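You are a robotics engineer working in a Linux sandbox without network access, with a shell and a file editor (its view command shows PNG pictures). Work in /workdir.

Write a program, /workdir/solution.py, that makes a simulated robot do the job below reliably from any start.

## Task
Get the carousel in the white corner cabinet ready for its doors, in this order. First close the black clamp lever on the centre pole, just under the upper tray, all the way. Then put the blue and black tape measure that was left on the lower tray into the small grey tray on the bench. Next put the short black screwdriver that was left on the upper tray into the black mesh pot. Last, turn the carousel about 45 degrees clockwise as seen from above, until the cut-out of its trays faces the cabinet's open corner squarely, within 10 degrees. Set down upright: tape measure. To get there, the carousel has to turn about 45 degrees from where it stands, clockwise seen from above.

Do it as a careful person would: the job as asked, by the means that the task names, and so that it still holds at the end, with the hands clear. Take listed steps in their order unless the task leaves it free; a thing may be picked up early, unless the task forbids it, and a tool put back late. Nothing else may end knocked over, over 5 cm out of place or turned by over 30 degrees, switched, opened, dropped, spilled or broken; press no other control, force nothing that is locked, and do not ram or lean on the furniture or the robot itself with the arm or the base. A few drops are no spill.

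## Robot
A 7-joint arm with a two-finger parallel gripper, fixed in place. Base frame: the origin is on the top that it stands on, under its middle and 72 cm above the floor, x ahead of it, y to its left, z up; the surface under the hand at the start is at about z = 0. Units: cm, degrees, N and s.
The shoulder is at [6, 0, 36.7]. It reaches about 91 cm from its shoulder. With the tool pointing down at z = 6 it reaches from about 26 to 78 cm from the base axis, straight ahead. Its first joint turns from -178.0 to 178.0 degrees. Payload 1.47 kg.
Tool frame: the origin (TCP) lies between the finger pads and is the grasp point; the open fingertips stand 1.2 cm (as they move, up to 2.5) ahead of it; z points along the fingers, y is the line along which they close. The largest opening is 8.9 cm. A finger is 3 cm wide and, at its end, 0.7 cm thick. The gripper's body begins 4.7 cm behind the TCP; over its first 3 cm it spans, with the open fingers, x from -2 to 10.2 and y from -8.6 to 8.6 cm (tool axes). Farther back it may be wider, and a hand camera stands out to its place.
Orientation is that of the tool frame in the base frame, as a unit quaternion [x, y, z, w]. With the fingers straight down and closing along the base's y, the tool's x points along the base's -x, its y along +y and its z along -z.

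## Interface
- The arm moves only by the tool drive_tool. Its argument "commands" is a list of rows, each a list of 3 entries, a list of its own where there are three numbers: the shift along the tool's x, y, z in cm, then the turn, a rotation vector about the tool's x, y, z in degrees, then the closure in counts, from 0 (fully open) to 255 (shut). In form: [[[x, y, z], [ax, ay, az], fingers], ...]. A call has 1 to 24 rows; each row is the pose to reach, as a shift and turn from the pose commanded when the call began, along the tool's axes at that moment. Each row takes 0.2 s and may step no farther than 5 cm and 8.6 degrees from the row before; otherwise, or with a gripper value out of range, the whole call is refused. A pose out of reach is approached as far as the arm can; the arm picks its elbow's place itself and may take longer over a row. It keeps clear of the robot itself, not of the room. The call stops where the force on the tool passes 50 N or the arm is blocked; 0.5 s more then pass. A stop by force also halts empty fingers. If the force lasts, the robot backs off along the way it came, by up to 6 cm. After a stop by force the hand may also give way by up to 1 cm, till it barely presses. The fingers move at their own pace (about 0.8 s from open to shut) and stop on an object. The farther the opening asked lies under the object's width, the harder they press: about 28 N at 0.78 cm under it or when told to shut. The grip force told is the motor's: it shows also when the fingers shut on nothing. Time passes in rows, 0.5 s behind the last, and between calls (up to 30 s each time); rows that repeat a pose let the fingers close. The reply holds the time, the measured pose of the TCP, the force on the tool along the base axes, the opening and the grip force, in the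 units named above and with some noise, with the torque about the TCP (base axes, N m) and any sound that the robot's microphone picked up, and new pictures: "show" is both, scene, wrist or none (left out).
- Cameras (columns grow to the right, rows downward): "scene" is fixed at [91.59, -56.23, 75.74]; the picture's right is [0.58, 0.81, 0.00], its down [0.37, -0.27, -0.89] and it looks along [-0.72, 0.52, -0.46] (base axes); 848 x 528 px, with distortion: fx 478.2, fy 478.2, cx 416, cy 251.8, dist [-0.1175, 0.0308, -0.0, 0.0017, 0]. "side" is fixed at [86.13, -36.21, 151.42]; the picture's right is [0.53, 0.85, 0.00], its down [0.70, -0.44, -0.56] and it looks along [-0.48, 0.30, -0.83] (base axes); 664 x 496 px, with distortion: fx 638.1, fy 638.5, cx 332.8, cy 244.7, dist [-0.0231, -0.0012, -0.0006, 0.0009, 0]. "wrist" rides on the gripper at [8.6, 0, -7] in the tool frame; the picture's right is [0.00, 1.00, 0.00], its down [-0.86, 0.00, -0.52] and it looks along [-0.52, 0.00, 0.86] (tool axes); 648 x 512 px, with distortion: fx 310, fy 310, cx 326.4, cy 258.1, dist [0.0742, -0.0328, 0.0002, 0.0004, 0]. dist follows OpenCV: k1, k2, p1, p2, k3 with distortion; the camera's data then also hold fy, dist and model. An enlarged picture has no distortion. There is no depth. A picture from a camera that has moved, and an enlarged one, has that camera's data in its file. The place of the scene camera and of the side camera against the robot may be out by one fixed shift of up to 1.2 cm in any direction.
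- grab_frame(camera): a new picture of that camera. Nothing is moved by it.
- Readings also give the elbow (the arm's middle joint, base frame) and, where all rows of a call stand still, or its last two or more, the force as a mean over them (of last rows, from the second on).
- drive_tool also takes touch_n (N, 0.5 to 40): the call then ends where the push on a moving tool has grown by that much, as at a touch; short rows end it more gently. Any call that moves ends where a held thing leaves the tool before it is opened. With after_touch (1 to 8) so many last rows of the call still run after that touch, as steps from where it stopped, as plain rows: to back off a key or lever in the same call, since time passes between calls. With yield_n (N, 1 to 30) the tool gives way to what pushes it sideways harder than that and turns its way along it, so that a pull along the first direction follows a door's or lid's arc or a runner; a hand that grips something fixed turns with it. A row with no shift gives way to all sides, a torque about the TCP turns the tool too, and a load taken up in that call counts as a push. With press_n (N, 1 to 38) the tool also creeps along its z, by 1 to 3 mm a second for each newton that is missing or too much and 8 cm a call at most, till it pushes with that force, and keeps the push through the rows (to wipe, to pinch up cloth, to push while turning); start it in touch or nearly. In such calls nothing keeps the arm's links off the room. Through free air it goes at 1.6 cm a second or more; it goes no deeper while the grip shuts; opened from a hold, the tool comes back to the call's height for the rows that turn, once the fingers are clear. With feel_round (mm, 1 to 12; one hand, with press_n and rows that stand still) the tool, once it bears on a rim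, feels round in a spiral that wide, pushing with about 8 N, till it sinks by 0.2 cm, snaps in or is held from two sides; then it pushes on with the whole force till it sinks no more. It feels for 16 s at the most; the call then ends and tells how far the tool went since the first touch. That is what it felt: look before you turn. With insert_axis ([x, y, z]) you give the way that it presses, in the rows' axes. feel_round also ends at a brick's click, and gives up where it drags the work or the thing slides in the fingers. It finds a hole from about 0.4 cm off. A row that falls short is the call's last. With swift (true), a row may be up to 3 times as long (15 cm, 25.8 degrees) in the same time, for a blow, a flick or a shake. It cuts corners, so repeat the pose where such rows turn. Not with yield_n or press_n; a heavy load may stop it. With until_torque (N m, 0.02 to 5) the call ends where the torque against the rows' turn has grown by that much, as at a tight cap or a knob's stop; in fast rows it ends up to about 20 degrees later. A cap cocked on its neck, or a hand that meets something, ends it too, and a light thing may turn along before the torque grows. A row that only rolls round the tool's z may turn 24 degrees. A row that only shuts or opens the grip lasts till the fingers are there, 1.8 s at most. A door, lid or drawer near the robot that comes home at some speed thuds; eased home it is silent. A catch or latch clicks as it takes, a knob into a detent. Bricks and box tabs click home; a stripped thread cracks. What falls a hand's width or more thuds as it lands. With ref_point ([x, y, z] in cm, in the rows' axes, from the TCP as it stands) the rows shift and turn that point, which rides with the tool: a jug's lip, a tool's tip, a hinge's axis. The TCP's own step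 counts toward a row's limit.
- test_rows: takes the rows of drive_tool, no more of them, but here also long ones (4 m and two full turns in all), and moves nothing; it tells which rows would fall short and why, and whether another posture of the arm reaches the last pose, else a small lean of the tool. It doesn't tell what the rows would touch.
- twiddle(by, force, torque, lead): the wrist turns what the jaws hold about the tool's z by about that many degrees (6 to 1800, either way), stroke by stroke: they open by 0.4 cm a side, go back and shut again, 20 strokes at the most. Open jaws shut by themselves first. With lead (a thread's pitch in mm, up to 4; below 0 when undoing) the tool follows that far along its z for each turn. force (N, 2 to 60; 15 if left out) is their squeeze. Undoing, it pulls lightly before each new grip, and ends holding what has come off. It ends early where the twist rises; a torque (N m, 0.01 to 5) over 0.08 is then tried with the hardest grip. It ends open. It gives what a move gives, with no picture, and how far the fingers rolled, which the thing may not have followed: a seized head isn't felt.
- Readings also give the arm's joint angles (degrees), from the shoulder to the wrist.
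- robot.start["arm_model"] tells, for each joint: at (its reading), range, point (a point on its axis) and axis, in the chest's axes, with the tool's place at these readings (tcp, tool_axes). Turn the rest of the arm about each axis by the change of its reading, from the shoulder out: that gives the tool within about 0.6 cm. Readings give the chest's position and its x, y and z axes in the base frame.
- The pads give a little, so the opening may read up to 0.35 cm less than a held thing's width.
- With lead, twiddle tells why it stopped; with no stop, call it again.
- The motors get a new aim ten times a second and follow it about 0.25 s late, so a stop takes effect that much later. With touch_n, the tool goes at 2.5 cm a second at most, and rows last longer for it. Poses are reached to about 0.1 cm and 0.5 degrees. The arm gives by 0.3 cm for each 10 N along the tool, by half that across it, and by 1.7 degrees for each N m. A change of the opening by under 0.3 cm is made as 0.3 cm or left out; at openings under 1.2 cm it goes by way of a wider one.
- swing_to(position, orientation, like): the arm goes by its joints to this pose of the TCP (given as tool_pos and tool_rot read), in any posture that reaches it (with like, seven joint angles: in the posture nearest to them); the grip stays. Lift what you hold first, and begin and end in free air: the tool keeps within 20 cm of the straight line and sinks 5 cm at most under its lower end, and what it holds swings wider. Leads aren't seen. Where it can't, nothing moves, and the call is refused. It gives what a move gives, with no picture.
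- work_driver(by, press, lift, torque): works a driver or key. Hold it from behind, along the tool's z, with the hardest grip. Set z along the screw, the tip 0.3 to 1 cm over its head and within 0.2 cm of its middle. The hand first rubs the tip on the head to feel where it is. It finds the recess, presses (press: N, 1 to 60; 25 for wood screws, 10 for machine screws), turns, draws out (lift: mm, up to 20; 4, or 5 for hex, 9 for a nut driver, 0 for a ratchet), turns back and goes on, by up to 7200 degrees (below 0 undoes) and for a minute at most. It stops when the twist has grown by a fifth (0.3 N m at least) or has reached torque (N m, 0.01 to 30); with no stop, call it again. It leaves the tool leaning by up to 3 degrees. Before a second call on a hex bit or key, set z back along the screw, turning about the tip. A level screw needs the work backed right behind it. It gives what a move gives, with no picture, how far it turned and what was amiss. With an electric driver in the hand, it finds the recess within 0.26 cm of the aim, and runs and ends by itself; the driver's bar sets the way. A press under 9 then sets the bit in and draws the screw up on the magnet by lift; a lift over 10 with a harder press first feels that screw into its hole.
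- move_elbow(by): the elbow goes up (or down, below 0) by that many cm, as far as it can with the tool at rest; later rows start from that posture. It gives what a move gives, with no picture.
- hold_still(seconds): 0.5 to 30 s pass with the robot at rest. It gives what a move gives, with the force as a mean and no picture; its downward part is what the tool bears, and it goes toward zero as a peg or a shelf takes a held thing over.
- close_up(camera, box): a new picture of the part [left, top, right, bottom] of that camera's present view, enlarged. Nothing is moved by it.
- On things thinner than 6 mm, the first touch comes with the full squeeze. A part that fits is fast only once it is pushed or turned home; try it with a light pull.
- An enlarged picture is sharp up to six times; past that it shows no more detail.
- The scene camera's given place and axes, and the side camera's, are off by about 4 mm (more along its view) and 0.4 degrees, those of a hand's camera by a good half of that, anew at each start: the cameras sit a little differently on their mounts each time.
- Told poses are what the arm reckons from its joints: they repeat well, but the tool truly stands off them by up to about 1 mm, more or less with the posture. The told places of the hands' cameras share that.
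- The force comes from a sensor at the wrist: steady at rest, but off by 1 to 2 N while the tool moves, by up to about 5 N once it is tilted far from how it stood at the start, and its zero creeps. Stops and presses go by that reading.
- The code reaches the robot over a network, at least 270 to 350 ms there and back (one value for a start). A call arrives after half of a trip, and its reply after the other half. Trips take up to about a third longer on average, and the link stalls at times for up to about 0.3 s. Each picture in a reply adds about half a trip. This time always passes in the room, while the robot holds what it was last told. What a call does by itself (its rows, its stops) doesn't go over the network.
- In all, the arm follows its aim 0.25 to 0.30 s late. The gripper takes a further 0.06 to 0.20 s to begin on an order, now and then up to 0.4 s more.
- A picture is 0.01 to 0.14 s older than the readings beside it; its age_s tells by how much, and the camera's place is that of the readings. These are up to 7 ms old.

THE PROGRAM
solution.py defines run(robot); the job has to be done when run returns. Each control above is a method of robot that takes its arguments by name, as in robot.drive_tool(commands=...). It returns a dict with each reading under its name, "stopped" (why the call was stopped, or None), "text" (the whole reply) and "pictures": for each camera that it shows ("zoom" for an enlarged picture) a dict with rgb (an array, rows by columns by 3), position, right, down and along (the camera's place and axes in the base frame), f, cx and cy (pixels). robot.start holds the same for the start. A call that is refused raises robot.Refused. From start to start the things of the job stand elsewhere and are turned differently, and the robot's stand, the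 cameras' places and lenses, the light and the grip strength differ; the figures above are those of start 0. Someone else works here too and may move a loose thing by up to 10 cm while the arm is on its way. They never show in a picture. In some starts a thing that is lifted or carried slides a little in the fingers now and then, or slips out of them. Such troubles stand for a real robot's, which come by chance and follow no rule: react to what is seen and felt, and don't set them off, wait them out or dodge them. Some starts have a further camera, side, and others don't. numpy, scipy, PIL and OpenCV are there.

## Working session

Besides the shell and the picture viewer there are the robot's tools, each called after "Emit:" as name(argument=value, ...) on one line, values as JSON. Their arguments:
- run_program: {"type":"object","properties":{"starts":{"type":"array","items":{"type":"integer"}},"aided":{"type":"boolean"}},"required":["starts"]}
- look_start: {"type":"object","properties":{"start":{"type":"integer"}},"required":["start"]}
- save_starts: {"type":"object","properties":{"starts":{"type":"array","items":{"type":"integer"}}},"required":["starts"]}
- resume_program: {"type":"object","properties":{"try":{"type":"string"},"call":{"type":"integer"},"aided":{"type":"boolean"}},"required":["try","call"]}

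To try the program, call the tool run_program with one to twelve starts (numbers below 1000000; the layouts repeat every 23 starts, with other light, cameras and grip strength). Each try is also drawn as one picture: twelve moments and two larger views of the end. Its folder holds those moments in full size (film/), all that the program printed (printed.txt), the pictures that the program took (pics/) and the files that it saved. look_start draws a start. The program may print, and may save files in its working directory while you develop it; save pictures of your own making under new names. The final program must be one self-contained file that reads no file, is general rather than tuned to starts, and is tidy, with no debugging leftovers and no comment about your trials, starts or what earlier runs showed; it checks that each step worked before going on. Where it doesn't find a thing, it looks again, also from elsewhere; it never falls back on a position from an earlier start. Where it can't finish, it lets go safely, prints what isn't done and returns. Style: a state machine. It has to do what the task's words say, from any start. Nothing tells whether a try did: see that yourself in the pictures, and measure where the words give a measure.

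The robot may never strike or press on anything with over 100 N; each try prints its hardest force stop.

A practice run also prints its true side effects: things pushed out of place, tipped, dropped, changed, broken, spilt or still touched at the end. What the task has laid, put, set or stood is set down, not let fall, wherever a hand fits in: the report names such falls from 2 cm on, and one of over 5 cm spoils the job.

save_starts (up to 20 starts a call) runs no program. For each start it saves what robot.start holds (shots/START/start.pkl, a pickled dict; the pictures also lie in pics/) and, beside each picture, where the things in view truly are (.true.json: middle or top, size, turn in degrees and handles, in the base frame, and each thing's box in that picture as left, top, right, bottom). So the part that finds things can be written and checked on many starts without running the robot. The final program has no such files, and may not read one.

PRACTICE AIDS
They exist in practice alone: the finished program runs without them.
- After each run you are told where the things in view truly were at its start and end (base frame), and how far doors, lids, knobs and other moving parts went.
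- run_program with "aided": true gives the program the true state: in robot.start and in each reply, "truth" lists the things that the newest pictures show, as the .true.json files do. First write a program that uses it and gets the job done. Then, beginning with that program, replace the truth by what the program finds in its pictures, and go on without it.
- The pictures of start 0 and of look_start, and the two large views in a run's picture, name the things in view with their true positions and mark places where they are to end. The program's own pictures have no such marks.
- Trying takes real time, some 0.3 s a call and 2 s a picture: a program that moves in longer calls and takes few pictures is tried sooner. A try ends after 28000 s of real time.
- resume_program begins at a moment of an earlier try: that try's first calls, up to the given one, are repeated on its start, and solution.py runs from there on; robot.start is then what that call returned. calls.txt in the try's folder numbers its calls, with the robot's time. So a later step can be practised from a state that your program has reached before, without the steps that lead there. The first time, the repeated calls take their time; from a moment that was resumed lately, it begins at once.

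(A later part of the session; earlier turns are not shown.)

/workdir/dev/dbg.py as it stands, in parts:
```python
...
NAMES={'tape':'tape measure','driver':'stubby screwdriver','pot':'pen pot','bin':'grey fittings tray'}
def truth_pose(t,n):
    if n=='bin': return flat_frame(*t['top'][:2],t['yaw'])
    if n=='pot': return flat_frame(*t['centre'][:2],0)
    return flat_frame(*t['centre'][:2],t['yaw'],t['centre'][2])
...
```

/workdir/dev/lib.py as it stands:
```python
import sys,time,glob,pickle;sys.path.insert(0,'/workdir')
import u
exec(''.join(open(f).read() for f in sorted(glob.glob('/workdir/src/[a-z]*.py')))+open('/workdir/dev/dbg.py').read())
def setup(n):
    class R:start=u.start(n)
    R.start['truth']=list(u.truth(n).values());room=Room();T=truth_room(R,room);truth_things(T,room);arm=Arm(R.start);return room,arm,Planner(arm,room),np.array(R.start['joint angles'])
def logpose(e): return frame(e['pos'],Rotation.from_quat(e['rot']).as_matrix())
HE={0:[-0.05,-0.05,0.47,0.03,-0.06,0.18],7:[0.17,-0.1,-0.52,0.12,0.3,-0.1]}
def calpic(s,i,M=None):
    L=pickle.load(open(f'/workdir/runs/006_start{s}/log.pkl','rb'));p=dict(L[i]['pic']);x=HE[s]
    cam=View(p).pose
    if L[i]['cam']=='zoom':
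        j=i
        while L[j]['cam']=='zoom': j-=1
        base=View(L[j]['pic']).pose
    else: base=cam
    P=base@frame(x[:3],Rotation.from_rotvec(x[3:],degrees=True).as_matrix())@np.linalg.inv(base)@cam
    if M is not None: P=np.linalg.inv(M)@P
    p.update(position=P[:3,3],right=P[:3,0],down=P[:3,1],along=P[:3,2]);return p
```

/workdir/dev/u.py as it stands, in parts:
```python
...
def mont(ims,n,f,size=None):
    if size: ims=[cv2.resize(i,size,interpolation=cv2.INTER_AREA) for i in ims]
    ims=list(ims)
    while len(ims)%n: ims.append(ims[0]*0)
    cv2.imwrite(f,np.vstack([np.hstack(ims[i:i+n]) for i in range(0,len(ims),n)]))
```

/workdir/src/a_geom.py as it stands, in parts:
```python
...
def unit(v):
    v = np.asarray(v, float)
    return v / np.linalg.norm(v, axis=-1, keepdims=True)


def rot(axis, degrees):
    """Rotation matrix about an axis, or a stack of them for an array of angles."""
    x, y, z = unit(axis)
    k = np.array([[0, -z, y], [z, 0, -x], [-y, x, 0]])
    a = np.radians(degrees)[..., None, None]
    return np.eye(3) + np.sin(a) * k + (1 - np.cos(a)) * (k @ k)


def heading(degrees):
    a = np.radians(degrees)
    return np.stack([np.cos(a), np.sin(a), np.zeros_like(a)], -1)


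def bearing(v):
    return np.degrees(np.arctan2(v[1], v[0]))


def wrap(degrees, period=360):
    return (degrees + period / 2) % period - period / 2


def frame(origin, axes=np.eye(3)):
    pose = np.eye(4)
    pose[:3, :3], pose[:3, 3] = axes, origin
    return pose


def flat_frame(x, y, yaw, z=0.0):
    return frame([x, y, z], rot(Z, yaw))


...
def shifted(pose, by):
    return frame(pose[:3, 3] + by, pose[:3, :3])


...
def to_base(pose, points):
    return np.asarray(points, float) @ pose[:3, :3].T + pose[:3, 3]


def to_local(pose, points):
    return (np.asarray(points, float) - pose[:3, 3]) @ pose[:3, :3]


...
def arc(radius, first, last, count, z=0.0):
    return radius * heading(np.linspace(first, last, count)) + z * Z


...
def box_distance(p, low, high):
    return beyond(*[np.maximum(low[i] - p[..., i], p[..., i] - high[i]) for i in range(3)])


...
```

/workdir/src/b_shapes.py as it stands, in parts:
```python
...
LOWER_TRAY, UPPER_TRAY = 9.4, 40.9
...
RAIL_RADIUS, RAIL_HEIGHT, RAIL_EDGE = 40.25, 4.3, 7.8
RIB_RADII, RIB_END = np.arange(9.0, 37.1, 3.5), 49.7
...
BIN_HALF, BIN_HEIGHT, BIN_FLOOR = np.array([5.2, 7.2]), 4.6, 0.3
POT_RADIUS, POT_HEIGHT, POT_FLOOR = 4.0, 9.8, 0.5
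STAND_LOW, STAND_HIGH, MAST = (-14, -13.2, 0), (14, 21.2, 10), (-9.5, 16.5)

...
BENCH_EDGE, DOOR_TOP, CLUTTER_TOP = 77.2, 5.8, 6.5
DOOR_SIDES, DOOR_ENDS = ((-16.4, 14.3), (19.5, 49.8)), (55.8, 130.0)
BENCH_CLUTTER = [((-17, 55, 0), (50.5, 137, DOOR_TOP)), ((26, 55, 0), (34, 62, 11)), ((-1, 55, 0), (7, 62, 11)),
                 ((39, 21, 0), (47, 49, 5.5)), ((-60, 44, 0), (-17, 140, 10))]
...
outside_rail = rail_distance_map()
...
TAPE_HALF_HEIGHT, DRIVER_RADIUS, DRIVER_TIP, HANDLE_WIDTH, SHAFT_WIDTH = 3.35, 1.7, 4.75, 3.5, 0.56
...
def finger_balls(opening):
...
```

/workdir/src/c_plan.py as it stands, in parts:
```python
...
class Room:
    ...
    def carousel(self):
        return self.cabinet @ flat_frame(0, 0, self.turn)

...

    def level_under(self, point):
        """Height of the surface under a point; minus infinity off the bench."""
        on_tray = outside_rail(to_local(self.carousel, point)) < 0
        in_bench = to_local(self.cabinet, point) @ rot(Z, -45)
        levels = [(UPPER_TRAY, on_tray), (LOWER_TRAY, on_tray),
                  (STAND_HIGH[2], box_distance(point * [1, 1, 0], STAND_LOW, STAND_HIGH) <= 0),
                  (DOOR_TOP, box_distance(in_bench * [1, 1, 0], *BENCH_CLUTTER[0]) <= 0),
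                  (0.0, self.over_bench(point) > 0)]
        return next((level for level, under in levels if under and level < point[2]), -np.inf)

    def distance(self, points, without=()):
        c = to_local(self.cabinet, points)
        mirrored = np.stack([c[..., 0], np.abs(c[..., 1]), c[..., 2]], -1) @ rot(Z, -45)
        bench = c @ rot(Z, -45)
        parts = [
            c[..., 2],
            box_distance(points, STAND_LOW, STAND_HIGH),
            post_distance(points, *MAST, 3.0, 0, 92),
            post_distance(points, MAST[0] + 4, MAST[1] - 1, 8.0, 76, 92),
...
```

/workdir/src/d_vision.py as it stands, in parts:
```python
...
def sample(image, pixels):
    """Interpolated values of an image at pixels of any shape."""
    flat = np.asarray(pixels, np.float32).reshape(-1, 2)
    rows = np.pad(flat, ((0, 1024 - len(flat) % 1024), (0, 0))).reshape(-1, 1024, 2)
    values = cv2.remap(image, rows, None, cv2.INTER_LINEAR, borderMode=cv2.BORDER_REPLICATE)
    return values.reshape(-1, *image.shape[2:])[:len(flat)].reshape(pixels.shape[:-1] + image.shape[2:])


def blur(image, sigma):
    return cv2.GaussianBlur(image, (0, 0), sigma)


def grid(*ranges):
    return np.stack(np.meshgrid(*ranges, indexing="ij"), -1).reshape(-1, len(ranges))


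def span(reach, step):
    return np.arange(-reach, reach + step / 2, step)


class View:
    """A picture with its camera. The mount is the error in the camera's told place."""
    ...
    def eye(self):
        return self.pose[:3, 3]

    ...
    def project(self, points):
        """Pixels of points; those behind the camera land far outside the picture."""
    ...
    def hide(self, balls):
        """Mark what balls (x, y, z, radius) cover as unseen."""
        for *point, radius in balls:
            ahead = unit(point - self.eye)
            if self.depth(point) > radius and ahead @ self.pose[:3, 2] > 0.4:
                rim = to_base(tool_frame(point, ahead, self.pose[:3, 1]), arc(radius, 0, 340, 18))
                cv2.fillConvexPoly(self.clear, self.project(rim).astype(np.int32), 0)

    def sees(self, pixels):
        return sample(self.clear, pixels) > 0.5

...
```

View /workdir/m.png

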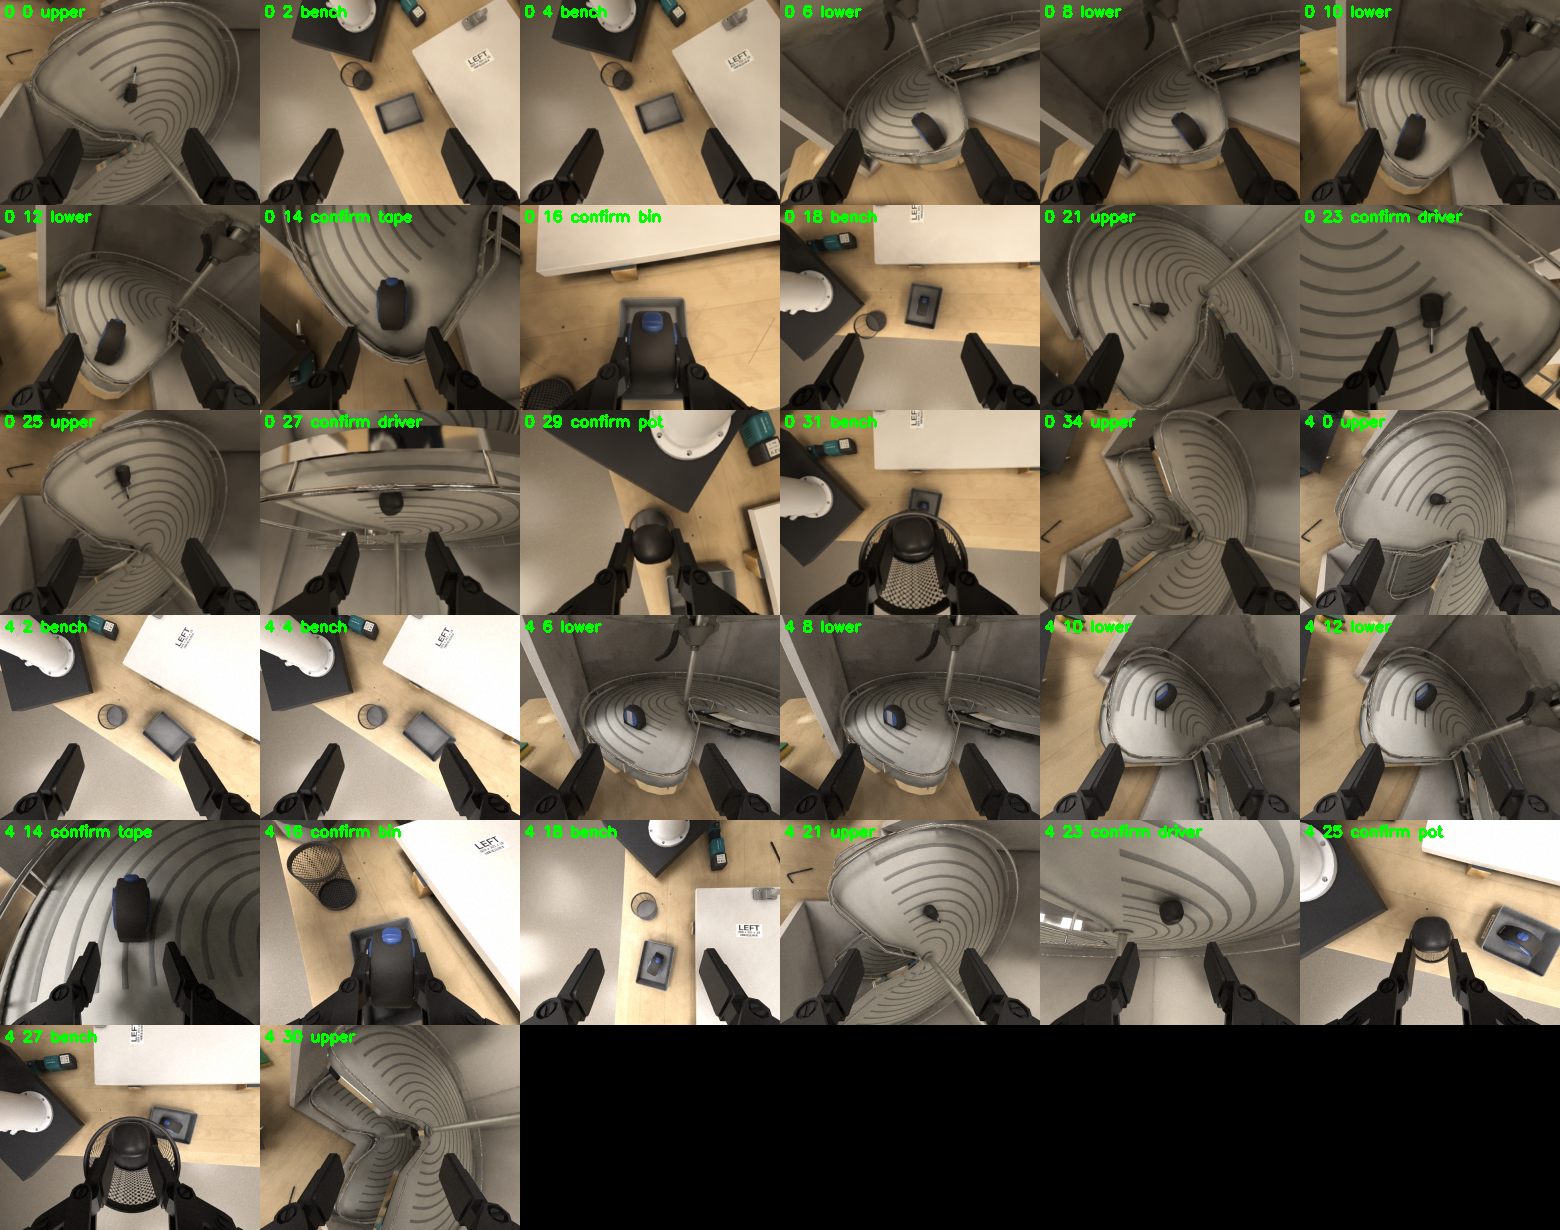

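```bash
cd /workdir; python3 - <<'E'
p='/workdir/src/c_plan.py';s=open(p).read()
a=s.index('    def level_under');b=s.index('    def distance(self')
s=s[:a]+'''    def has_surface(self, level, points):
        """Whether there is something to rest on at this level, above or below the points."""
        if level in (LOWER_TRAY, UPPER_TRAY):
            return outside_rail(to_local(self.carousel, points)) < 0
        if level == STAND_TOP:
            return box_distance(points * [1, 1, 0], STAND_LOW, STAND_HIGH) <= 0
        along = to_local(self.cabinet, points * [1, 1, 0]) @ rot(Z, -45)
        if level == DOOR_TOP:
            return box_distance(along, *BENCH_CLUTTER[0]) <= 0
        return box_distance(along, *BENCH) <= 0

    def level_under(self, point):
        """Height of the surface under a point; minus infinity off the bench."""
        return next((level for level in LEVELS if level < point[2] and self.has_surface(level, point)), -np.inf)

'''+s[b:]
open(p,'w').write(s)
p='/workdir/src/b_shapes.py';s=open(p).read()
s=s.replace('''STAND_LOW, STAND_HIGH, MAST = (-14, -13.2, 0), (14, 21.2, 10), (-9.5, 16.5)''','''STAND_TOP = 10.0
STAND_LOW, STAND_HIGH, MAST = (-14, -13.2, 0), (14, 21.2, STAND_TOP), (-9.5, 16.5)''')
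s=s.replace('''DOOR_SIDES, DOOR_ENDS =''','''BENCH = (-50, -50, 0), (BENCH_EDGE, 150, 0)
LEVELS = UPPER_TRAY, STAND_TOP, LOWER_TRAY, DOOR_TOP, 0.0
DOOR_SIDES, DOOR_ENDS =''')
open(p,'w').write(s)
E
cat >> src/d_vision.py <<'E'


def rib_shift(view, carousel, level):
    """The shift of the carousel, up to 4 cm, that lays its ribs on the dark lines in the picture."""
    cell, reach = 0.2, 4.0
    axis = span(RAIL_RADIUS + reach, cell)
    x, y = np.meshgrid(axis, axis)
    pixels = view.project(to_base(carousel, np.stack([x, y, np.full_like(x, level)], -1)))
    lines = cv2.morphologyEx(blur(sample(view.gray, pixels), 0.8), cv2.MORPH_BLACKHAT, np.ones((7, 7)))
    lines = np.minimum(lines, 0.2) * view.sees(pixels)
    rim = int(reach / cell)
    x, y = x[rim:-rim, rim:-rim], y[rim:-rim, rim:-rim]
    off_rib = np.abs(np.hypot(x, y)[..., None] - RIB_RADII).min(-1)
    pattern = ((off_rib < 0.4) - 0.8 / 2.7 * (off_rib >= 0.4) * (off_rib < 1.75)) * (np.abs(bearing((x, y))) > RIB_END)
    match = cv2.matchTemplate(lines, pattern.astype(np.float32), cv2.TM_CCORR)
    row, column = np.unravel_index(match.argmax(), match.shape)
    return carousel[:3, :3] @ [column * cell - reach, row * cell - reach, 0]


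def rib_marks(view, centre, bearings):
    """Look across each rib at each bearing: where its middle is, whether it shows, and whether it could."""
    across = span(1.4, 0.05)
    pixels = view.project(centre + (RIB_RADII[:, None, None] + across)[..., None] * heading(bearings)[:, None])
    profiles = np.lib.stride_tricks.sliding_window_view(sample(view.gray, pixels), 29, axis=-1)
    depth = profiles @ np.concatenate([np.ones(7) / 14, -np.ones(15) / 15, np.ones(7) / 14])
    slope = profiles[..., :7].mean(-1) - profiles[..., -7:].mean(-1)
    best = depth.argmax(-1)[..., None].clip(1, depth.shape[-1] - 2)
    before, peak, after = (np.take_along_axis(depth, best + i, -1)[..., 0] for i in (-1, 0, 1))
    middle = across[14 + best[..., 0]] + 0.05 * np.clip((before - after) / (2 * (before - 2 * peak + after) - 1e-9), -1, 1)
    could = view.sees(pixels).all(-1) & (np.linalg.norm(pixels[..., -1, :] - pixels[..., 0, :], axis=-1) > 8)
    could &= (np.abs(np.take_along_axis(slope, best, -1)[..., 0]) < 0.1) & (peak < 0.5)
    points = centre + (RIB_RADII[:, None] + middle)[..., None] * heading(bearings)
    return points, could & (peak > 0.07) & (peak >= np.maximum(before, after)), could


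def rib_turn(view, cabinet, level, expected):
    """The carousel's turn from where its ribs end, or None if no end is in sight."""
    bearings = np.arange(-130, 130, 0.5)
    centre = to_base(cabinet, level * Z)
    points, shows, could = rib_marks(view, centre, bearings + bearing(cabinet[:3, 0]))
    shows &= np.abs(np.linalg.norm(points - centre, axis=-1) - RIB_RADII[:, None]) < 0.25
    votes = (shows - 0.5 * could)[2:].sum(0)
    turns = expected + span(60, 0.25)
    fit = (np.abs(bearings - turns[:, None]) > RIB_END) @ votes
    best = fit.argmax()
    rivals = np.abs(turns - turns[best]) > 4
    return turns[best] if fit[best] - fit[rivals].max() > 6 else None


# ---------------------------------------------------------------- finding things

def lathe(profile, axis=Z, count=16):
    """Points of a turned body, from (place along the axis, radius) pairs."""
    spokes = rot(axis, np.arange(count) * 360 / count) @ Y
    return np.vstack([at * axis + radius * spokes for at, radius in profile])


def slab(outline, half_widths):
    """Points of a body with this outline in x and z and with bevelled faces."""
    return np.array([(x * shrink, side * y, z * shrink) for x, z in outline for y, shrink in half_widths for side in (1, -1)])


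def rounded_box(half, radius, z):
    return np.vstack([arc(radius, a, a + 90, 3, z) + np.sign(heading(a + 45)) * [*(half - radius), 0]
                      for a in range(0, 360, 90)])


# How a thing looks. Its convex parts are darker than their surroundings in some mix of the colours (lighter, where a
# part's weight is negative). Each way of resting is its pose round the middle of its blot, that middle's height, and
# the step between the yaws to try.
Looks = namedtuple("Looks", "parts colour contrast blot size rests")
TAPE_OUTLINE = [(-3.5, -2.9), (-3.1, -3.35), (3.1, -3.35), (3.5, -2.9), *arc(3.45, 0, 180, 11)[:, :2] - [0, 0.1]]
HANDLE_PROFILE = [(-4.75, 1.15), (-4.45, 1.55), (-3.8, 1.73), (-2.2, 1.7), (0.2, 1.3), (0.45, 1.1)]
LOOKS = {
    "tape": Looks([(slab(TAPE_OUTLINE, [(1.2, 1.0), (1.6, 0.9)]), 1.0)], (1.0, 0.2, -0.3), 0.25, 5.5, 6.0,
                  [(np.eye(4), TAPE_HALF_HEIGHT, 15), (frame(np.zeros(3), rot(X, 90)), 1.6, 20)]),
    "driver": Looks([(lathe(HANDLE_PROFILE, X, 12), 0.7), (lathe([(0.6, 0.28), (4.2, 0.28), (4.6, 0.12)], X, 8), 0.3)],
                    (0.4, 0.3, 0.3), 0.25, 3.6, 6.5, [(frame(2.4 * X), DRIVER_RADIUS, 12)]),
    "pot": Looks([(lathe([(POT_HEIGHT - 0.2, 4.17)], Z, 32), 0.35), (lathe([(POT_HEIGHT - 0.2, 3.75)], Z, 32), -0.3),
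                  (lathe([(0.1, 4.05), (0.6, 4.05)], Z, 24), 0.35)], (0.6, 0.4, 0.0), 0.25, 7.5, 8.5,
                 [(frame(-3 * Z), 3.0, 360)]),
    "bin": Looks([(np.vstack([rounded_box(BIN_HALF + 0.12, 0.9, BIN_HEIGHT - 0.1), rounded_box(BIN_HALF - 0.3, 0.7, 0.1)]), 1.0)],
                 (1.0, 0.0, -0.75), 0.1, 10.5, 11.0, [(frame(-2 * Z), 2.0, 12)])}


class Finder:
    """Lays the outline of a thing on pictures."""

    DIRECTIONS = heading(np.arange(0, 360, 15.0))[:, :2].T
    SHARES = (np.arange(48) + 0.5) / 48

    def __init__(self, looks, views):
        self.looks, self.views = looks, views
        self.images = [view.light @ np.float32(looks.colour) / np.float32(looks.contrast) for view in views]
        self.blurred = {}

    def image(self, i, gap):
        level = max(round(2 * np.log2(gap)), 0)
        if (i, level) not in self.blurred:
            self.blurred[i, level] = blur(self.images[i], 0.6 * 2 ** (level / 2))
        return self.blurred[i, level]

    def outline(self, pixels):
        """Evenly spaced spots on the convex hulls of sets of pixels, and the outward normals there."""
        corners = np.take_along_axis(pixels, (pixels @ self.DIRECTIONS).argmax(1)[..., None], 1)
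        sides = np.roll(corners, -1, 1) - corners
        lengths = np.linalg.norm(sides, axis=-1) + 1e-6
        ends = np.cumsum(lengths, 1)
        along = self.SHARES * ends[:, -1:]
        k = (along[..., None] > ends[:, None]).sum(-1)
        row = np.arange(len(k))[:, None]
        tangents = sides[row, k] / lengths[row, k, None]
        return corners[row, k] + tangents * (along - ends[row, k] + lengths[row, k])[..., None], tangents[..., ::-1] * [1, -1]

    def view_scores(self, poses, reach):
        """For each view and pose, from -1 to 1: the contrast across the outline, taken this far to both sides."""
        scores = np.zeros((len(self.views), len(poses)))
        for i, view in enumerate(self.views):
            gap = np.clip(reach * view.f / max(np.median(view.depth(poses[:, :3, 3])), 5), 1, 20)
            image = self.image(i, gap)
            for points, weight in self.looks.parts:
                spots, normals = self.outline(view.project(points @ poses[:, :3, :3].swapaxes(1, 2) + poses[:, None, :3, 3]))
                contrast = np.tanh(sample(image, spots + gap * normals) - sample(image, spots - gap * normals))
                seen = view.sees(spots)
                scores[i] += weight * (contrast * seen).sum(1) / np.maximum(seen.sum(1), 0.7 * len(self.SHARES))
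        return scores

    def scores(self, poses, reach):
        return self.view_scores(poses, reach).sum(0)

    def refine(self, pose, reaches=(0.3, 0.15, 0.07)):
        """Slide and turn a pose on its level until the outline fits best."""
        moves = grid(*[span(1, 1)] * 3)
        for reach in reaches:
            for step in (reach, reach / 2.5):
                for _ in range(12):
                    poses = np.tile(pose, (len(moves), 1, 1))
                    poses[:, :2, 3] += step * moves[:, :2]
                    if self.looks.rests[0][2] < 360:
                        poses[:, :3, :3] = rot(Z, 80 / self.looks.size * step * moves[:, 2]) @ pose[:3, :3]
                    best = (self.scores(poses, reach) - 1e-5 * np.abs(moves).sum(1)).argmax()
                    pose = poses[best]
                    if not moves[best].any():
                        break
        return pose

    def blots(self, room, levels, height, near, within, count):
        """Points this high over a surface at which a picture has a dark blot of the thing's size."""
        found = []
        for i, view in enumerate(self.views):
            rows, columns = view.gray.shape
            pixels = grid(np.arange(2, columns, 3.0), np.arange(2, rows, 3.0))
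            pixels = pixels[view.sees(pixels)]
            rays = view.rays(pixels) @ view.pose[:3, :3].T
            far = np.full(len(rays), np.inf)
            for level in levels:
                to = (level + height - view.eye[2]) / np.minimum(rays[:, 2], -1e-6)
                far = np.where((to > 5) & (to < far) & room.has_surface(level, view.eye + rays * to[:, None]), to, far)
            points = view.eye + rays * np.minimum(far, 999)[:, None]
            good = np.nonzero(np.isfinite(far) & (np.linalg.norm((points - near)[:, :2], axis=1) < within))[0]
            good = good[np.unique(np.round(points[good] / 0.9), axis=0, return_index=True)[1]]
            if len(good):
                ring = self.looks.blot * (view.f / far[good])[:, None, None] * self.DIRECTIONS.T[::2]
                image = self.image(i, 0.1 * np.median(ring[:, 0, 0]))
                outer, inner = (sample(image, pixels[good, None] + share * ring) for share in (1.0, 0.2))
                found.append(points[good[np.argsort(-np.tanh((outer - inner) / 2).mean(1))[:count]]])
        return np.vstack(found) if found else np.zeros((0, 3))

    def search(self, room, levels, near, within, count=250):
        """The best poses of the thing at rest, each in a place or a stance of its own, best first."""
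        fits = []
        for rest, height, step in self.looks.rests:
            points, yaws = self.blots(room, levels, height, near, within, count), np.arange(0, 360, step)
            poses = np.tile(np.eye(4), (len(points), len(yaws), 1, 1))
            poses[..., :3, :3], poses[..., :3, 3] = rot(Z, yaws), points[:, None]
            poses = (poses @ rest).reshape(-1, 4, 4)
            scores = self.scores(poses, 0.5) if len(poses) else np.zeros(0)
            for _ in range(5):
                if len(scores):
                    best = poses[scores.argmax()]
                    fits.append(self.refine(best, (0.5, 0.25)))
                    other = np.linalg.norm(poses[:, :3] - best[:3], axis=1) @ [2, 0, 0, 1] > 2.5
                    poses, scores = poses[other], scores[other]
        fits = np.array(fits).reshape(-1, 4, 4)
        return fits[np.argsort(-self.scores(fits, 0.2))] if len(fits) else fits
E
cd dev; cat > v10.py <<'E'
from lib import *
def views(run,s):
    L=pickle.load(open(f'../runs/{run}_start{s}/log.pkl','rb'));return L
def mkview(e,mount=np.eye(4)):
    v=View(e['pic'],mount);b=finger_balls(e['w']);v.hide(np.column_stack([to_base(logpose(e),b[:,:3]),b[:,3]+.35]));return v
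def draw(v,F,pose,rgb,col=(0,255,0)):
    im=np.ascontiguousarray(rgb[:,:,::-1])
    im=(255*(im/255.)**0.7).astype(np.uint8);im[v.clear<.5]//=2
    for pts,w in F.looks.parts:
        sp,n=F.outline(v.project(to_base(pose,pts))[None])
        for p in sp[0]: cv2.circle(im,tuple(np.round(p*4).astype(int).tolist()),6,col,-1,cv2.LINE_AA,2)
    return im
def perr(P,T,n):
    d=P[:3,3]-T[:3,3];dy=wrap(bearing(P[:3,0])-bearing(T[:3,0]),{'driver':360,'pot':1e-3}.get(n,180));return np.r_[T[:3,:3].T@d,dy]
if __name__=='__main__':
  ims=[]
  for run,s,items in (('007',0,[(0,'driver'),(2,'pot'),(4,'bin'),(6,'tape'),(12,'tape'),(14,'tape'),(23,'driver'),(25,'driver')]),('007',4,[(0,'driver'),(2,'pot'),(4,'bin'),(6,'tape'),(12,'tape'),(14,'tape'),(23,'driver')])):
    room,*_=setup(s);L=views(run,s);x=HE.get(s,[0]*6);mount=frame(x[:3],Rotation.from_rotvec(x[3:],degrees=True).as_matrix())
    for i,n in items:
        T={t['name']:t for t in L[i]['truth']};TP=truth_pose(T[NAMES[n]],n);t0=time.time()
        v=mkview(L[i],mount);F=Finder(LOOKS[n],[v]);P=F.search(room,LEVELS if n in('tape','driver') else (0.,),np.zeros(3),200);t1=time.time()
        z=mkview(L[i+1],mount);G=Finder(LOOKS[n],[z]);Q=G.refine(P[0])
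        print(s,i,n,perr(P[0],TP,n),F.scores(P,0.2)[:4],'zoom',perr(Q,TP,n),np.r_[G.scores(Q[None],.2),G.scores(Q[None],.07)],'%.1f %.1f'%(t1-t0,time.time()-t1))
        ims.append(draw(z,G,Q,L[i+1]['pic']['rgb']))
  u.mont(ims,4,'../m.png',(400,316))
E
OMP_NUM_THREADS=1 python3 v10.py
```

```text
0 0 driver [ -50.59  -31.69  -31.5  -118.08] [0.61 0.53 0.5  0.5 ] zoom [ -50.59  -31.69  -31.5  -118.08] [0. 0.] 0.5 0.0
0 2 pot [ 0.29 -0.23  0.    0.  ] [0.67 0.16 0.15 0.13] zoom [ 0.22 -0.2   0.    0.  ] [0.64 0.58] 0.1 0.0
0 4 bin [0.18 0.09 0.   0.18] [0.97 0.97 0.97 0.47] zoom [ 0.11  0.17  0.   -0.02] [0.97 0.8 ] 0.1 0.0
0 6 tape [ 0.01 -0.08  0.05  1.  ] [0.82 0.82 0.56 0.54] zoom [-0.13 -0.16  0.05  1.37] [0.9  0.65] 0.3 0.0
0 12 tape [0.07 0.   0.05 9.  ] [0.64 0.64 0.5  0.49] zoom [-0.06 -0.14  0.05  7.27] [0.8 0.5] 0.3 0.0
0 14 tape [ 0.14 -0.91 -1.7  12.  ] [0.64 0.59 0.59 0.57] zoom [-0.01 -1.06 -1.7   9.89] [0.62 0.38] 0.3 0.0
0 23 driver [ -12.43   50.46  -35.1  -111.  ] [0.48 0.37 0.34 0.31] zoom [ -12.43   50.46  -35.1  -111.  ] [0. 0.] 0.3 0.0
0 25 driver [ 56.4    4.46 -31.5   39.23] [0.66 0.55 0.55 0.54] zoom [ 56.4    4.46 -31.5   39.23] [0. 0.] 0.3 0.0
4 0 driver [  37.11  -25.84  -31.5  -177.23] [0.66 0.65 0.64 0.54] zoom [  37.11  -25.84  -31.5  -177.23] [0. 0.] 0.5 0.0
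4 2 pot [ 0.08 -0.04  0.    0.  ] [0.75 0.14 0.13 0.13] zoom [ 0.05 -0.11  0.    0.  ] [0.72 0.65] 0.1 0.0
4 4 bin [ 0.02 -0.06  0.    0.27] [0.95 0.95 0.57 0.57] zoom [-0.06 -0.06  0.    0.27] [0.96 0.79] 0.1 0.0
4 6 tape [-0.1   0.22  0.05  6.  ] [0.8  0.8  0.66 0.65] zoom [-0.34  0.22  0.05  7.01] [0.83 0.67] 0.2 0.0
4 12 tape [-0.09 -0.11  0.05  2.  ] [0.87 0.87 0.65 0.64] zoom [-0.4  -0.07  0.05  2.8 ] [0.87 0.69] 0.3 0.0
4 14 tape [13.28 24.43 -9.35 51.67] [0.62 0.58 0.57 0.57] zoom [13.28 24.43 -9.35 51.67] [0. 0.] 0.3 0.0
4 23 driver [ -0.15  -0.53   0.   -10.  ] [0.75 0.73 0.64 0.64] zoom [-0.01 -0.45  0.   -7.61] [0.73 0.4 ] 0.3 0.0
```

View /workdir/m.png

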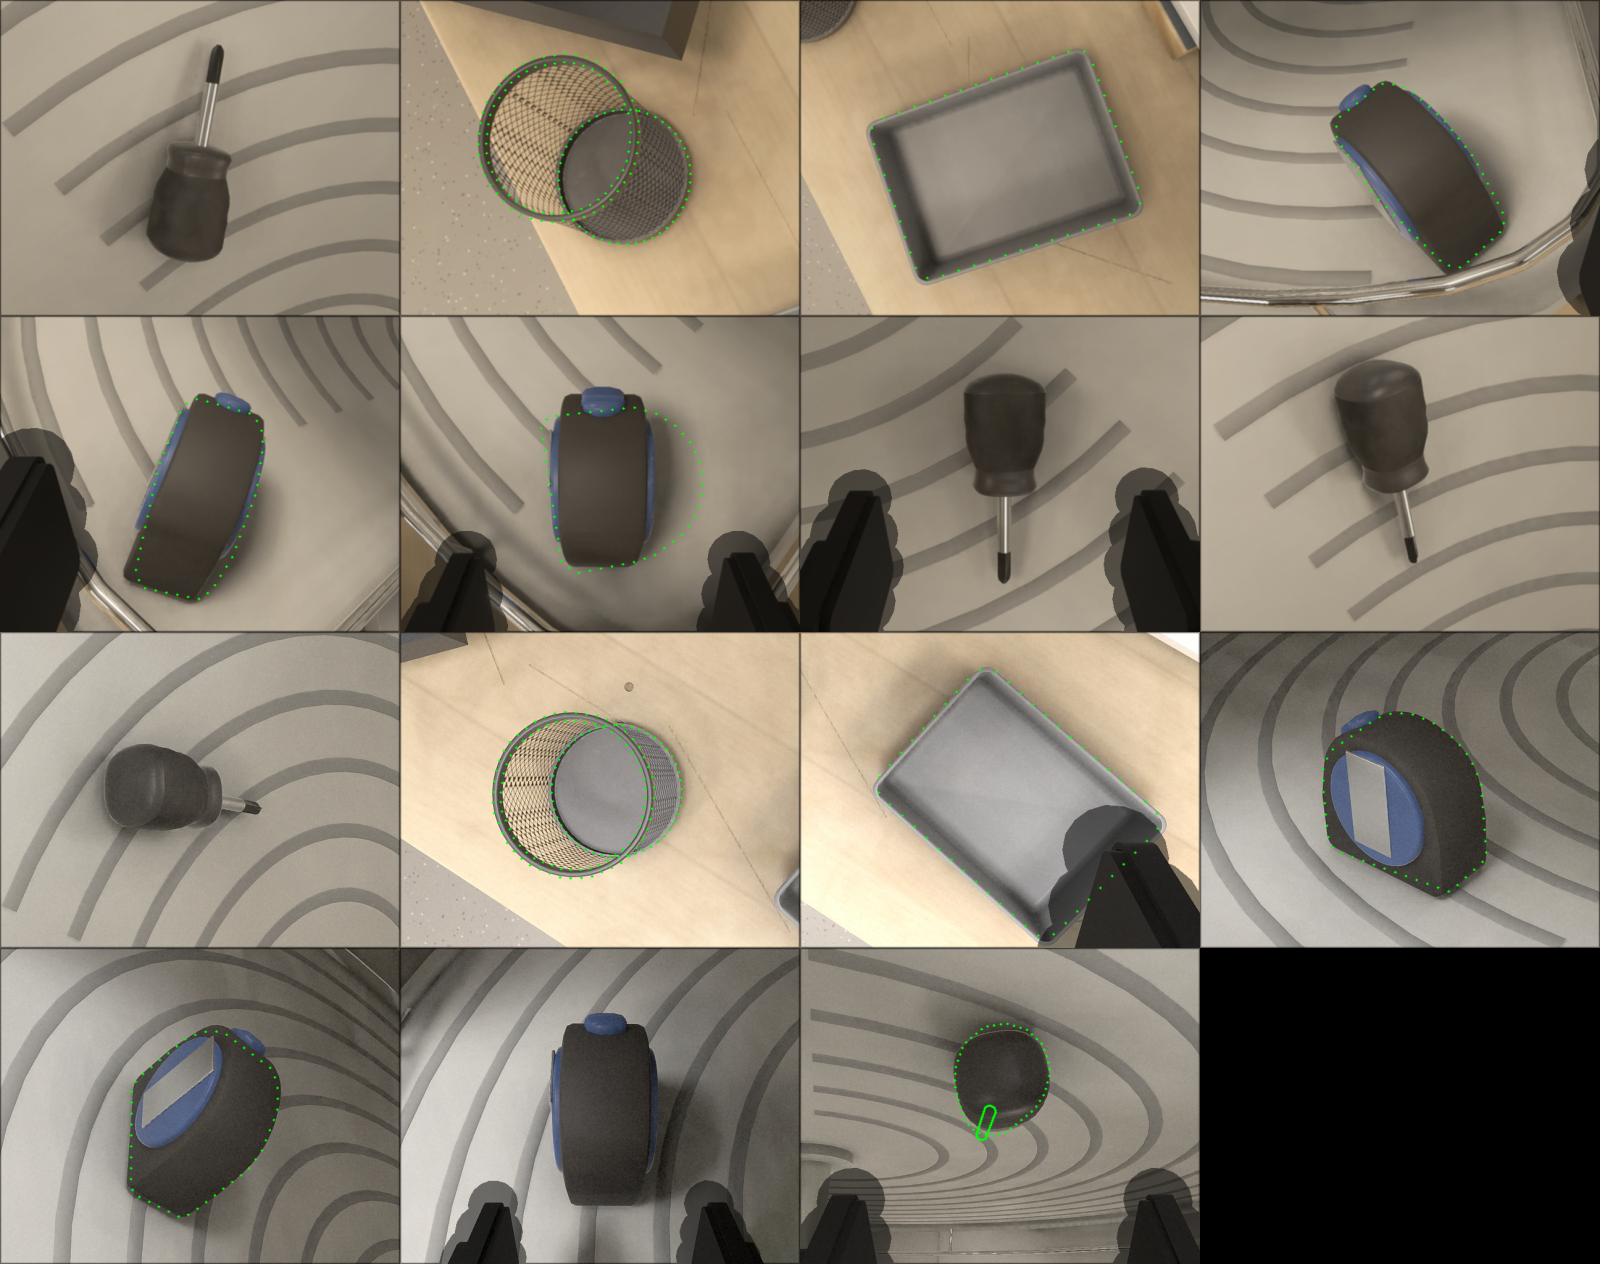

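```bash
cd /workdir; python3 - <<'E'
p='/workdir/src/d_vision.py';s=open(p).read()
s=s.replace('''# ---------------------------------------------------------------- finding things
''','''class RibFit:
    """Fits the pole's place and the wrist camera's mount to all the rib marks seen so far."""

    DOUBT = np.array([0.2, 0.2, 0.5, 0.25, 0.25, 0.25, 20, 20])

    def __init__(self):
        self.sightings, self.error = [], np.zeros(6)

    @property
    def mount(self):
        return self.mount_of(self.error)

    @staticmethod
    def mount_of(error):
        return frame(error[:3], Rotation.from_rotvec(error[3:6], degrees=True).as_matrix())

    def add(self, view, carousel, level):
        """Take in a picture of a tray. Returns the pole's place, or None if too few ribs agree."""
        pole, sighting, error = carousel[:3, 3], None, self.error
        for _ in range(2):
            view.pose = view.told @ self.mount_of(error)
            bearings = bearing(carousel[:3, 0]) + np.arange(RIB_END + 5, 355 - RIB_END, 2.0)
            points, shows, _ = rib_marks(view, pole + level * Z, bearings)
            if shows.sum() < 80:
                break
            pixels = view.project(points[shows])
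            outward = unit(points[shows] - pole - level * Z)
            weight = np.minimum(np.linalg.norm(view.project(points[shows] + 0.1 * outward) - pixels, axis=1) * 10, 12)
            sighting = view.told, view.rays(pixels), RIB_RADII[np.nonzero(shows)[0]], level, weight
            x = least_squares(self.misses, [*error, 0, 0], args=(pole, [*self.sightings, sighting]), loss="cauchy").x
            agree = np.abs(self.misses(x, pole, [sighting])[:-8]) < 1.5
            error, pole = x[:6], pole + [*x[6:], 0]
        if sighting is None or agree.sum() < max(80, 0.6 * len(agree)) or np.abs(error / self.DOUBT[:6]).max() > 5:
            view.pose = view.told @ self.mount
            return None
        self.sightings, self.error = [*self.sightings[-7:], sighting], error
        view.pose = view.told @ self.mount
        return pole

    def misses(self, x, pole, sightings):
        parts = []
        for told, rays, radii, level, weight in sightings:
            camera = told @ self.mount_of(x)
            ways = rays @ camera[:3, :3].T
            hits = camera[:3, 3] + ways * (level - camera[2, 3]) / ways[:, 2:]
            parts.append(2 * weight * (np.linalg.norm(hits[:, :2] - pole[:2] - x[6:], axis=1) - radii))
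        return np.concatenate([*parts, 2 * x / self.DOUBT])


# ---------------------------------------------------------------- finding things
''')
open(p,'w').write(s)
E
cd dev; cat > v11.py <<'E'
from v10 import *
def calib(run,s,verbose=False):
    room,*_=setup(s%23);L=views(run,s);R=RibFit();car=room.carousel.copy();true=car[:3,3].copy();first=True
    for i,e in enumerate(L):
        if e['cam']!='wrist' or 'pos' not in e: continue
        v=mkview(e,R.mount);c=to_local(room.cabinet,v.eye)
        if c[0]>60 or e['tag']=='bench' or 'pot' in e['tag'] or 'bin' in e['tag']: continue
        lev=UPPER_TRAY if c[2]>44 else LOWER_TRAY;T={t['name']:t for t in e['truth']};turn=T['carousel']['now'] if 'carousel' in T else 45
        car=frame(car[:3,3],(room.cabinet@flat_frame(0,0,turn))[:3,:3]);t0=time.time()
        if first: car=shifted(car,[2,-1.7,0]);car=shifted(car,rib_shift(v,car,lev));first=False
        p=R.add(v,car,lev)
        if p is not None: car[:3,3]=p
        tn=rib_turn(v,frame(car[:3,3],room.cabinet[:3,:3]),lev,20)
        if verbose: print(run,s,i,e['tag'],None if p is None else p-true,R.error,'turn',turn,tn,'%.1f'%(time.time()-t0))
    return R.mount,L,room
if __name__=='__main__':
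    for run,s in (('006',0),('006',7),('007',0),('007',4),('008',2),('008',5)): calib(run,s,True)
E
OMP_NUM_THREADS=1 python3 v11.py
```

```text
006 0 0 upper [-0.02  0.1   0.  ] [-0.01 -0.01  0.55  0.08  0.03  0.06] turn 45.0 45.0 0.1
006 0 2 sd [ 0.11 -0.01  0.  ] [-0.03 -0.07  0.46  0.   -0.09  0.25] turn 45.0 44.25 0.1
006 0 4 front [ 0.09 -0.01  0.  ] [-0.04 -0.07  0.46  0.01 -0.07  0.23] turn 45.0 44.5 0.1
006 0 5 lower [ 0.08 -0.05  0.  ] [-0.09 -0.06  0.43  0.05 -0.05  0.2 ] turn 45.0 45.0 0.1
006 0 8 tape [ 0.07 -0.04  0.  ] [-0.09 -0.06  0.42  0.05 -0.04  0.23] turn 45.0 47.0 0.1
006 0 10 tape None [-0.09 -0.06  0.42  0.05 -0.04  0.23] turn 45.0 44.5 0.1
006 7 0 upper [ 0.21 -0.18  0.  ] [ 0.01  0.   -0.58  0.03  0.27  0.04] turn 45.0 44.5 0.1
006 7 2 sd [-0.09 -0.03  0.  ] [ 0.15 -0.03 -0.53  0.23  0.29 -0.18] turn 45.0 44.75 0.1
006 7 5 lower [-0.06 -0.    0.  ] [ 0.15 -0.15 -0.51  0.08  0.33 -0.03] turn 45.0 44.5 0.1
006 7 8 tape [-0.06 -0.01  0.  ] [ 0.16 -0.14 -0.48  0.08  0.32 -0.09] turn 45.0 44.5 0.1
006 7 10 tape [-0.06 -0.01  0.  ] [ 0.16 -0.14 -0.48  0.08  0.32 -0.09] turn 45.0 44.75 0.1
007 0 0 upper [-0.04  0.11  0.  ] [-0.01 -0.01  0.56  0.08  0.03  0.06] turn 45.0 45.0 0.1
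007 0 6 lower [ 0.11 -0.05  0.  ] [-0.08 -0.06  0.42  0.04 -0.09  0.23] turn 45.0 45.0 0.1
007 0 8 lower [ 0.1  -0.04  0.  ] [-0.07 -0.05  0.41  0.04 -0.09  0.24] turn 45.0 45.0 0.1
007 0 10 lower [ 0.08 -0.03  0.  ] [-0.05 -0.05  0.41  0.04 -0.11  0.24] turn 45.0 44.5 0.1
007 0 12 lower [ 0.07 -0.02  0.  ] [-0.05 -0.05  0.41  0.03 -0.11  0.25] turn 45.0 44.5 0.1
007 0 14 confirm tape [ 0.07 -0.02  0.  ] [-0.02 -0.05  0.4   0.03 -0.14  0.25] turn 45.0 44.25 0.1
007 0 21 upper None [-0.02 -0.05  0.4   0.03 -0.14  0.25] turn 45.0 45.0 0.1
007 0 23 confirm driver [ 0.05 -0.03  0.  ] [-0.08 -0.12  0.39 -0.03 -0.09  0.3 ] turn 45.0 44.25 0.1
007 0 25 upper [ 0.08 -0.05  0.  ] [-0.1  -0.12  0.38 -0.04 -0.07  0.3 ] turn 45.0 44.5 0.1
007 0 27 confirm driver [ 0.08 -0.04  0.  ] [-0.04 -0.17  0.4  -0.09 -0.12  0.23] turn 45.0 45.0 0.1
007 0 34 upper [ 0.1  -0.06  0.  ] [-0.1  -0.16  0.36 -0.1  -0.05  0.27] turn -0.1 -0.5 0.1
007 4 0 upper [0.22 0.22 0.  ] [-0.01 -0.    0.07 -0.03  0.17 -0.01] turn 45.0 45.0 0.1
007 4 6 lower [0.12 0.05 0.  ] [-0.09 -0.2  -0.   -0.08  0.16  0.05] turn 45.0 44.5 0.1
007 4 8 lower [0.12 0.07 0.  ] [-0.07 -0.21  0.01 -0.09  0.16  0.05] turn 45.0 44.5 0.1
007 4 10 lower [0.12 0.06 0.  ] [-0.12 -0.22  0.01 -0.11  0.19  0.07] turn 39.0 38.25 0.1
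007 4 12 lower [0.11 0.05 0.  ] [-0.13 -0.23  0.   -0.12  0.19  0.07] turn 39.0 38.25 0.1
007 4 14 confirm tape [0.11 0.07 0.  ] [-0.1  -0.2   0.01 -0.09  0.18  0.06] turn 39.0 None 0.1
007 4 21 upper [0.1  0.08 0.  ] [-0.09 -0.2   0.04 -0.07  0.17  0.05] turn 38.9 39.0 0.1
007 4 23 confirm driver [0.11 0.07 0.  ] [-0.1  -0.19  0.05 -0.07  0.18  0.04] turn 38.9 38.25 0.1
007 4 30 upper [0.11 0.07 0.  ] [-0.1  -0.19  0.05 -0.07  0.17  0.04] turn 0.0 0.0 0.1
008 2 4 upper [ 0.13 -0.    0.  ] [-0.    0.    0.01  0.    0.14 -0.04] turn 45.0 45.0 0.1
008 2 6 confirm driver [ 0.07 -0.02  0.  ] [-0.01  0.02 -0.    0.04  0.09 -0.11] turn 45.0 44.25 0.1
008 5 4 upper [-0.05 -0.19  0.  ] [ 0.02 -0.   -0.19 -0.01  0.2  -0.71] turn 45.0 44.75 0.1
008 5 6 confirm driver [-0.11 -0.13  0.  ] [ 0.02 -0.26 -0.14 -0.18  0.24 -0.51] turn 45.0 45.0 0.1
008 5 8 upper [-0.07 -0.06  0.  ] [ 0.1  -0.2  -0.12 -0.16  0.22 -0.59] turn 45.1 45.5 0.1
008 5 10 confirm driver [-0.06 -0.07  0.  ] [ 0.13 -0.26 -0.11 -0.2   0.17 -0.47] turn 45.1 45.0 0.1
008 5 12 upper [-0.05 -0.08  0.  ] [ 0.14 -0.25 -0.11 -0.19  0.16 -0.48] turn 58.7 58.5 0.1
008 5 13 upper [-0.05 -0.08  0.  ] [ 0.15 -0.25 -0.11 -0.18  0.15 -0.5 ] turn 58.7 59.0 0.1
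008 5 14 upper [-0.05 -0.09  0.  ] [ 0.15 -0.24 -0.11 -0.18  0.14 -0.51] turn 58.7 58.5 0.1
008 5 15 upper [-0.05 -0.09  0.  ] [ 0.15 -0.24 -0.11 -0.17  0.14 -0.52] turn 58.7 58.5 0.1
008 5 16 upper [-0.05 -0.09  0.  ] [ 0.15 -0.23 -0.11 -0.17  0.14 -0.53] turn 58.7 58.5 0.1
008 5 17 upper [ 0.02 -0.11  0.  ] [ 0.16 -0.22 -0.12 -0.11  0.1  -0.48] turn 58.7 58.5 0.1
```

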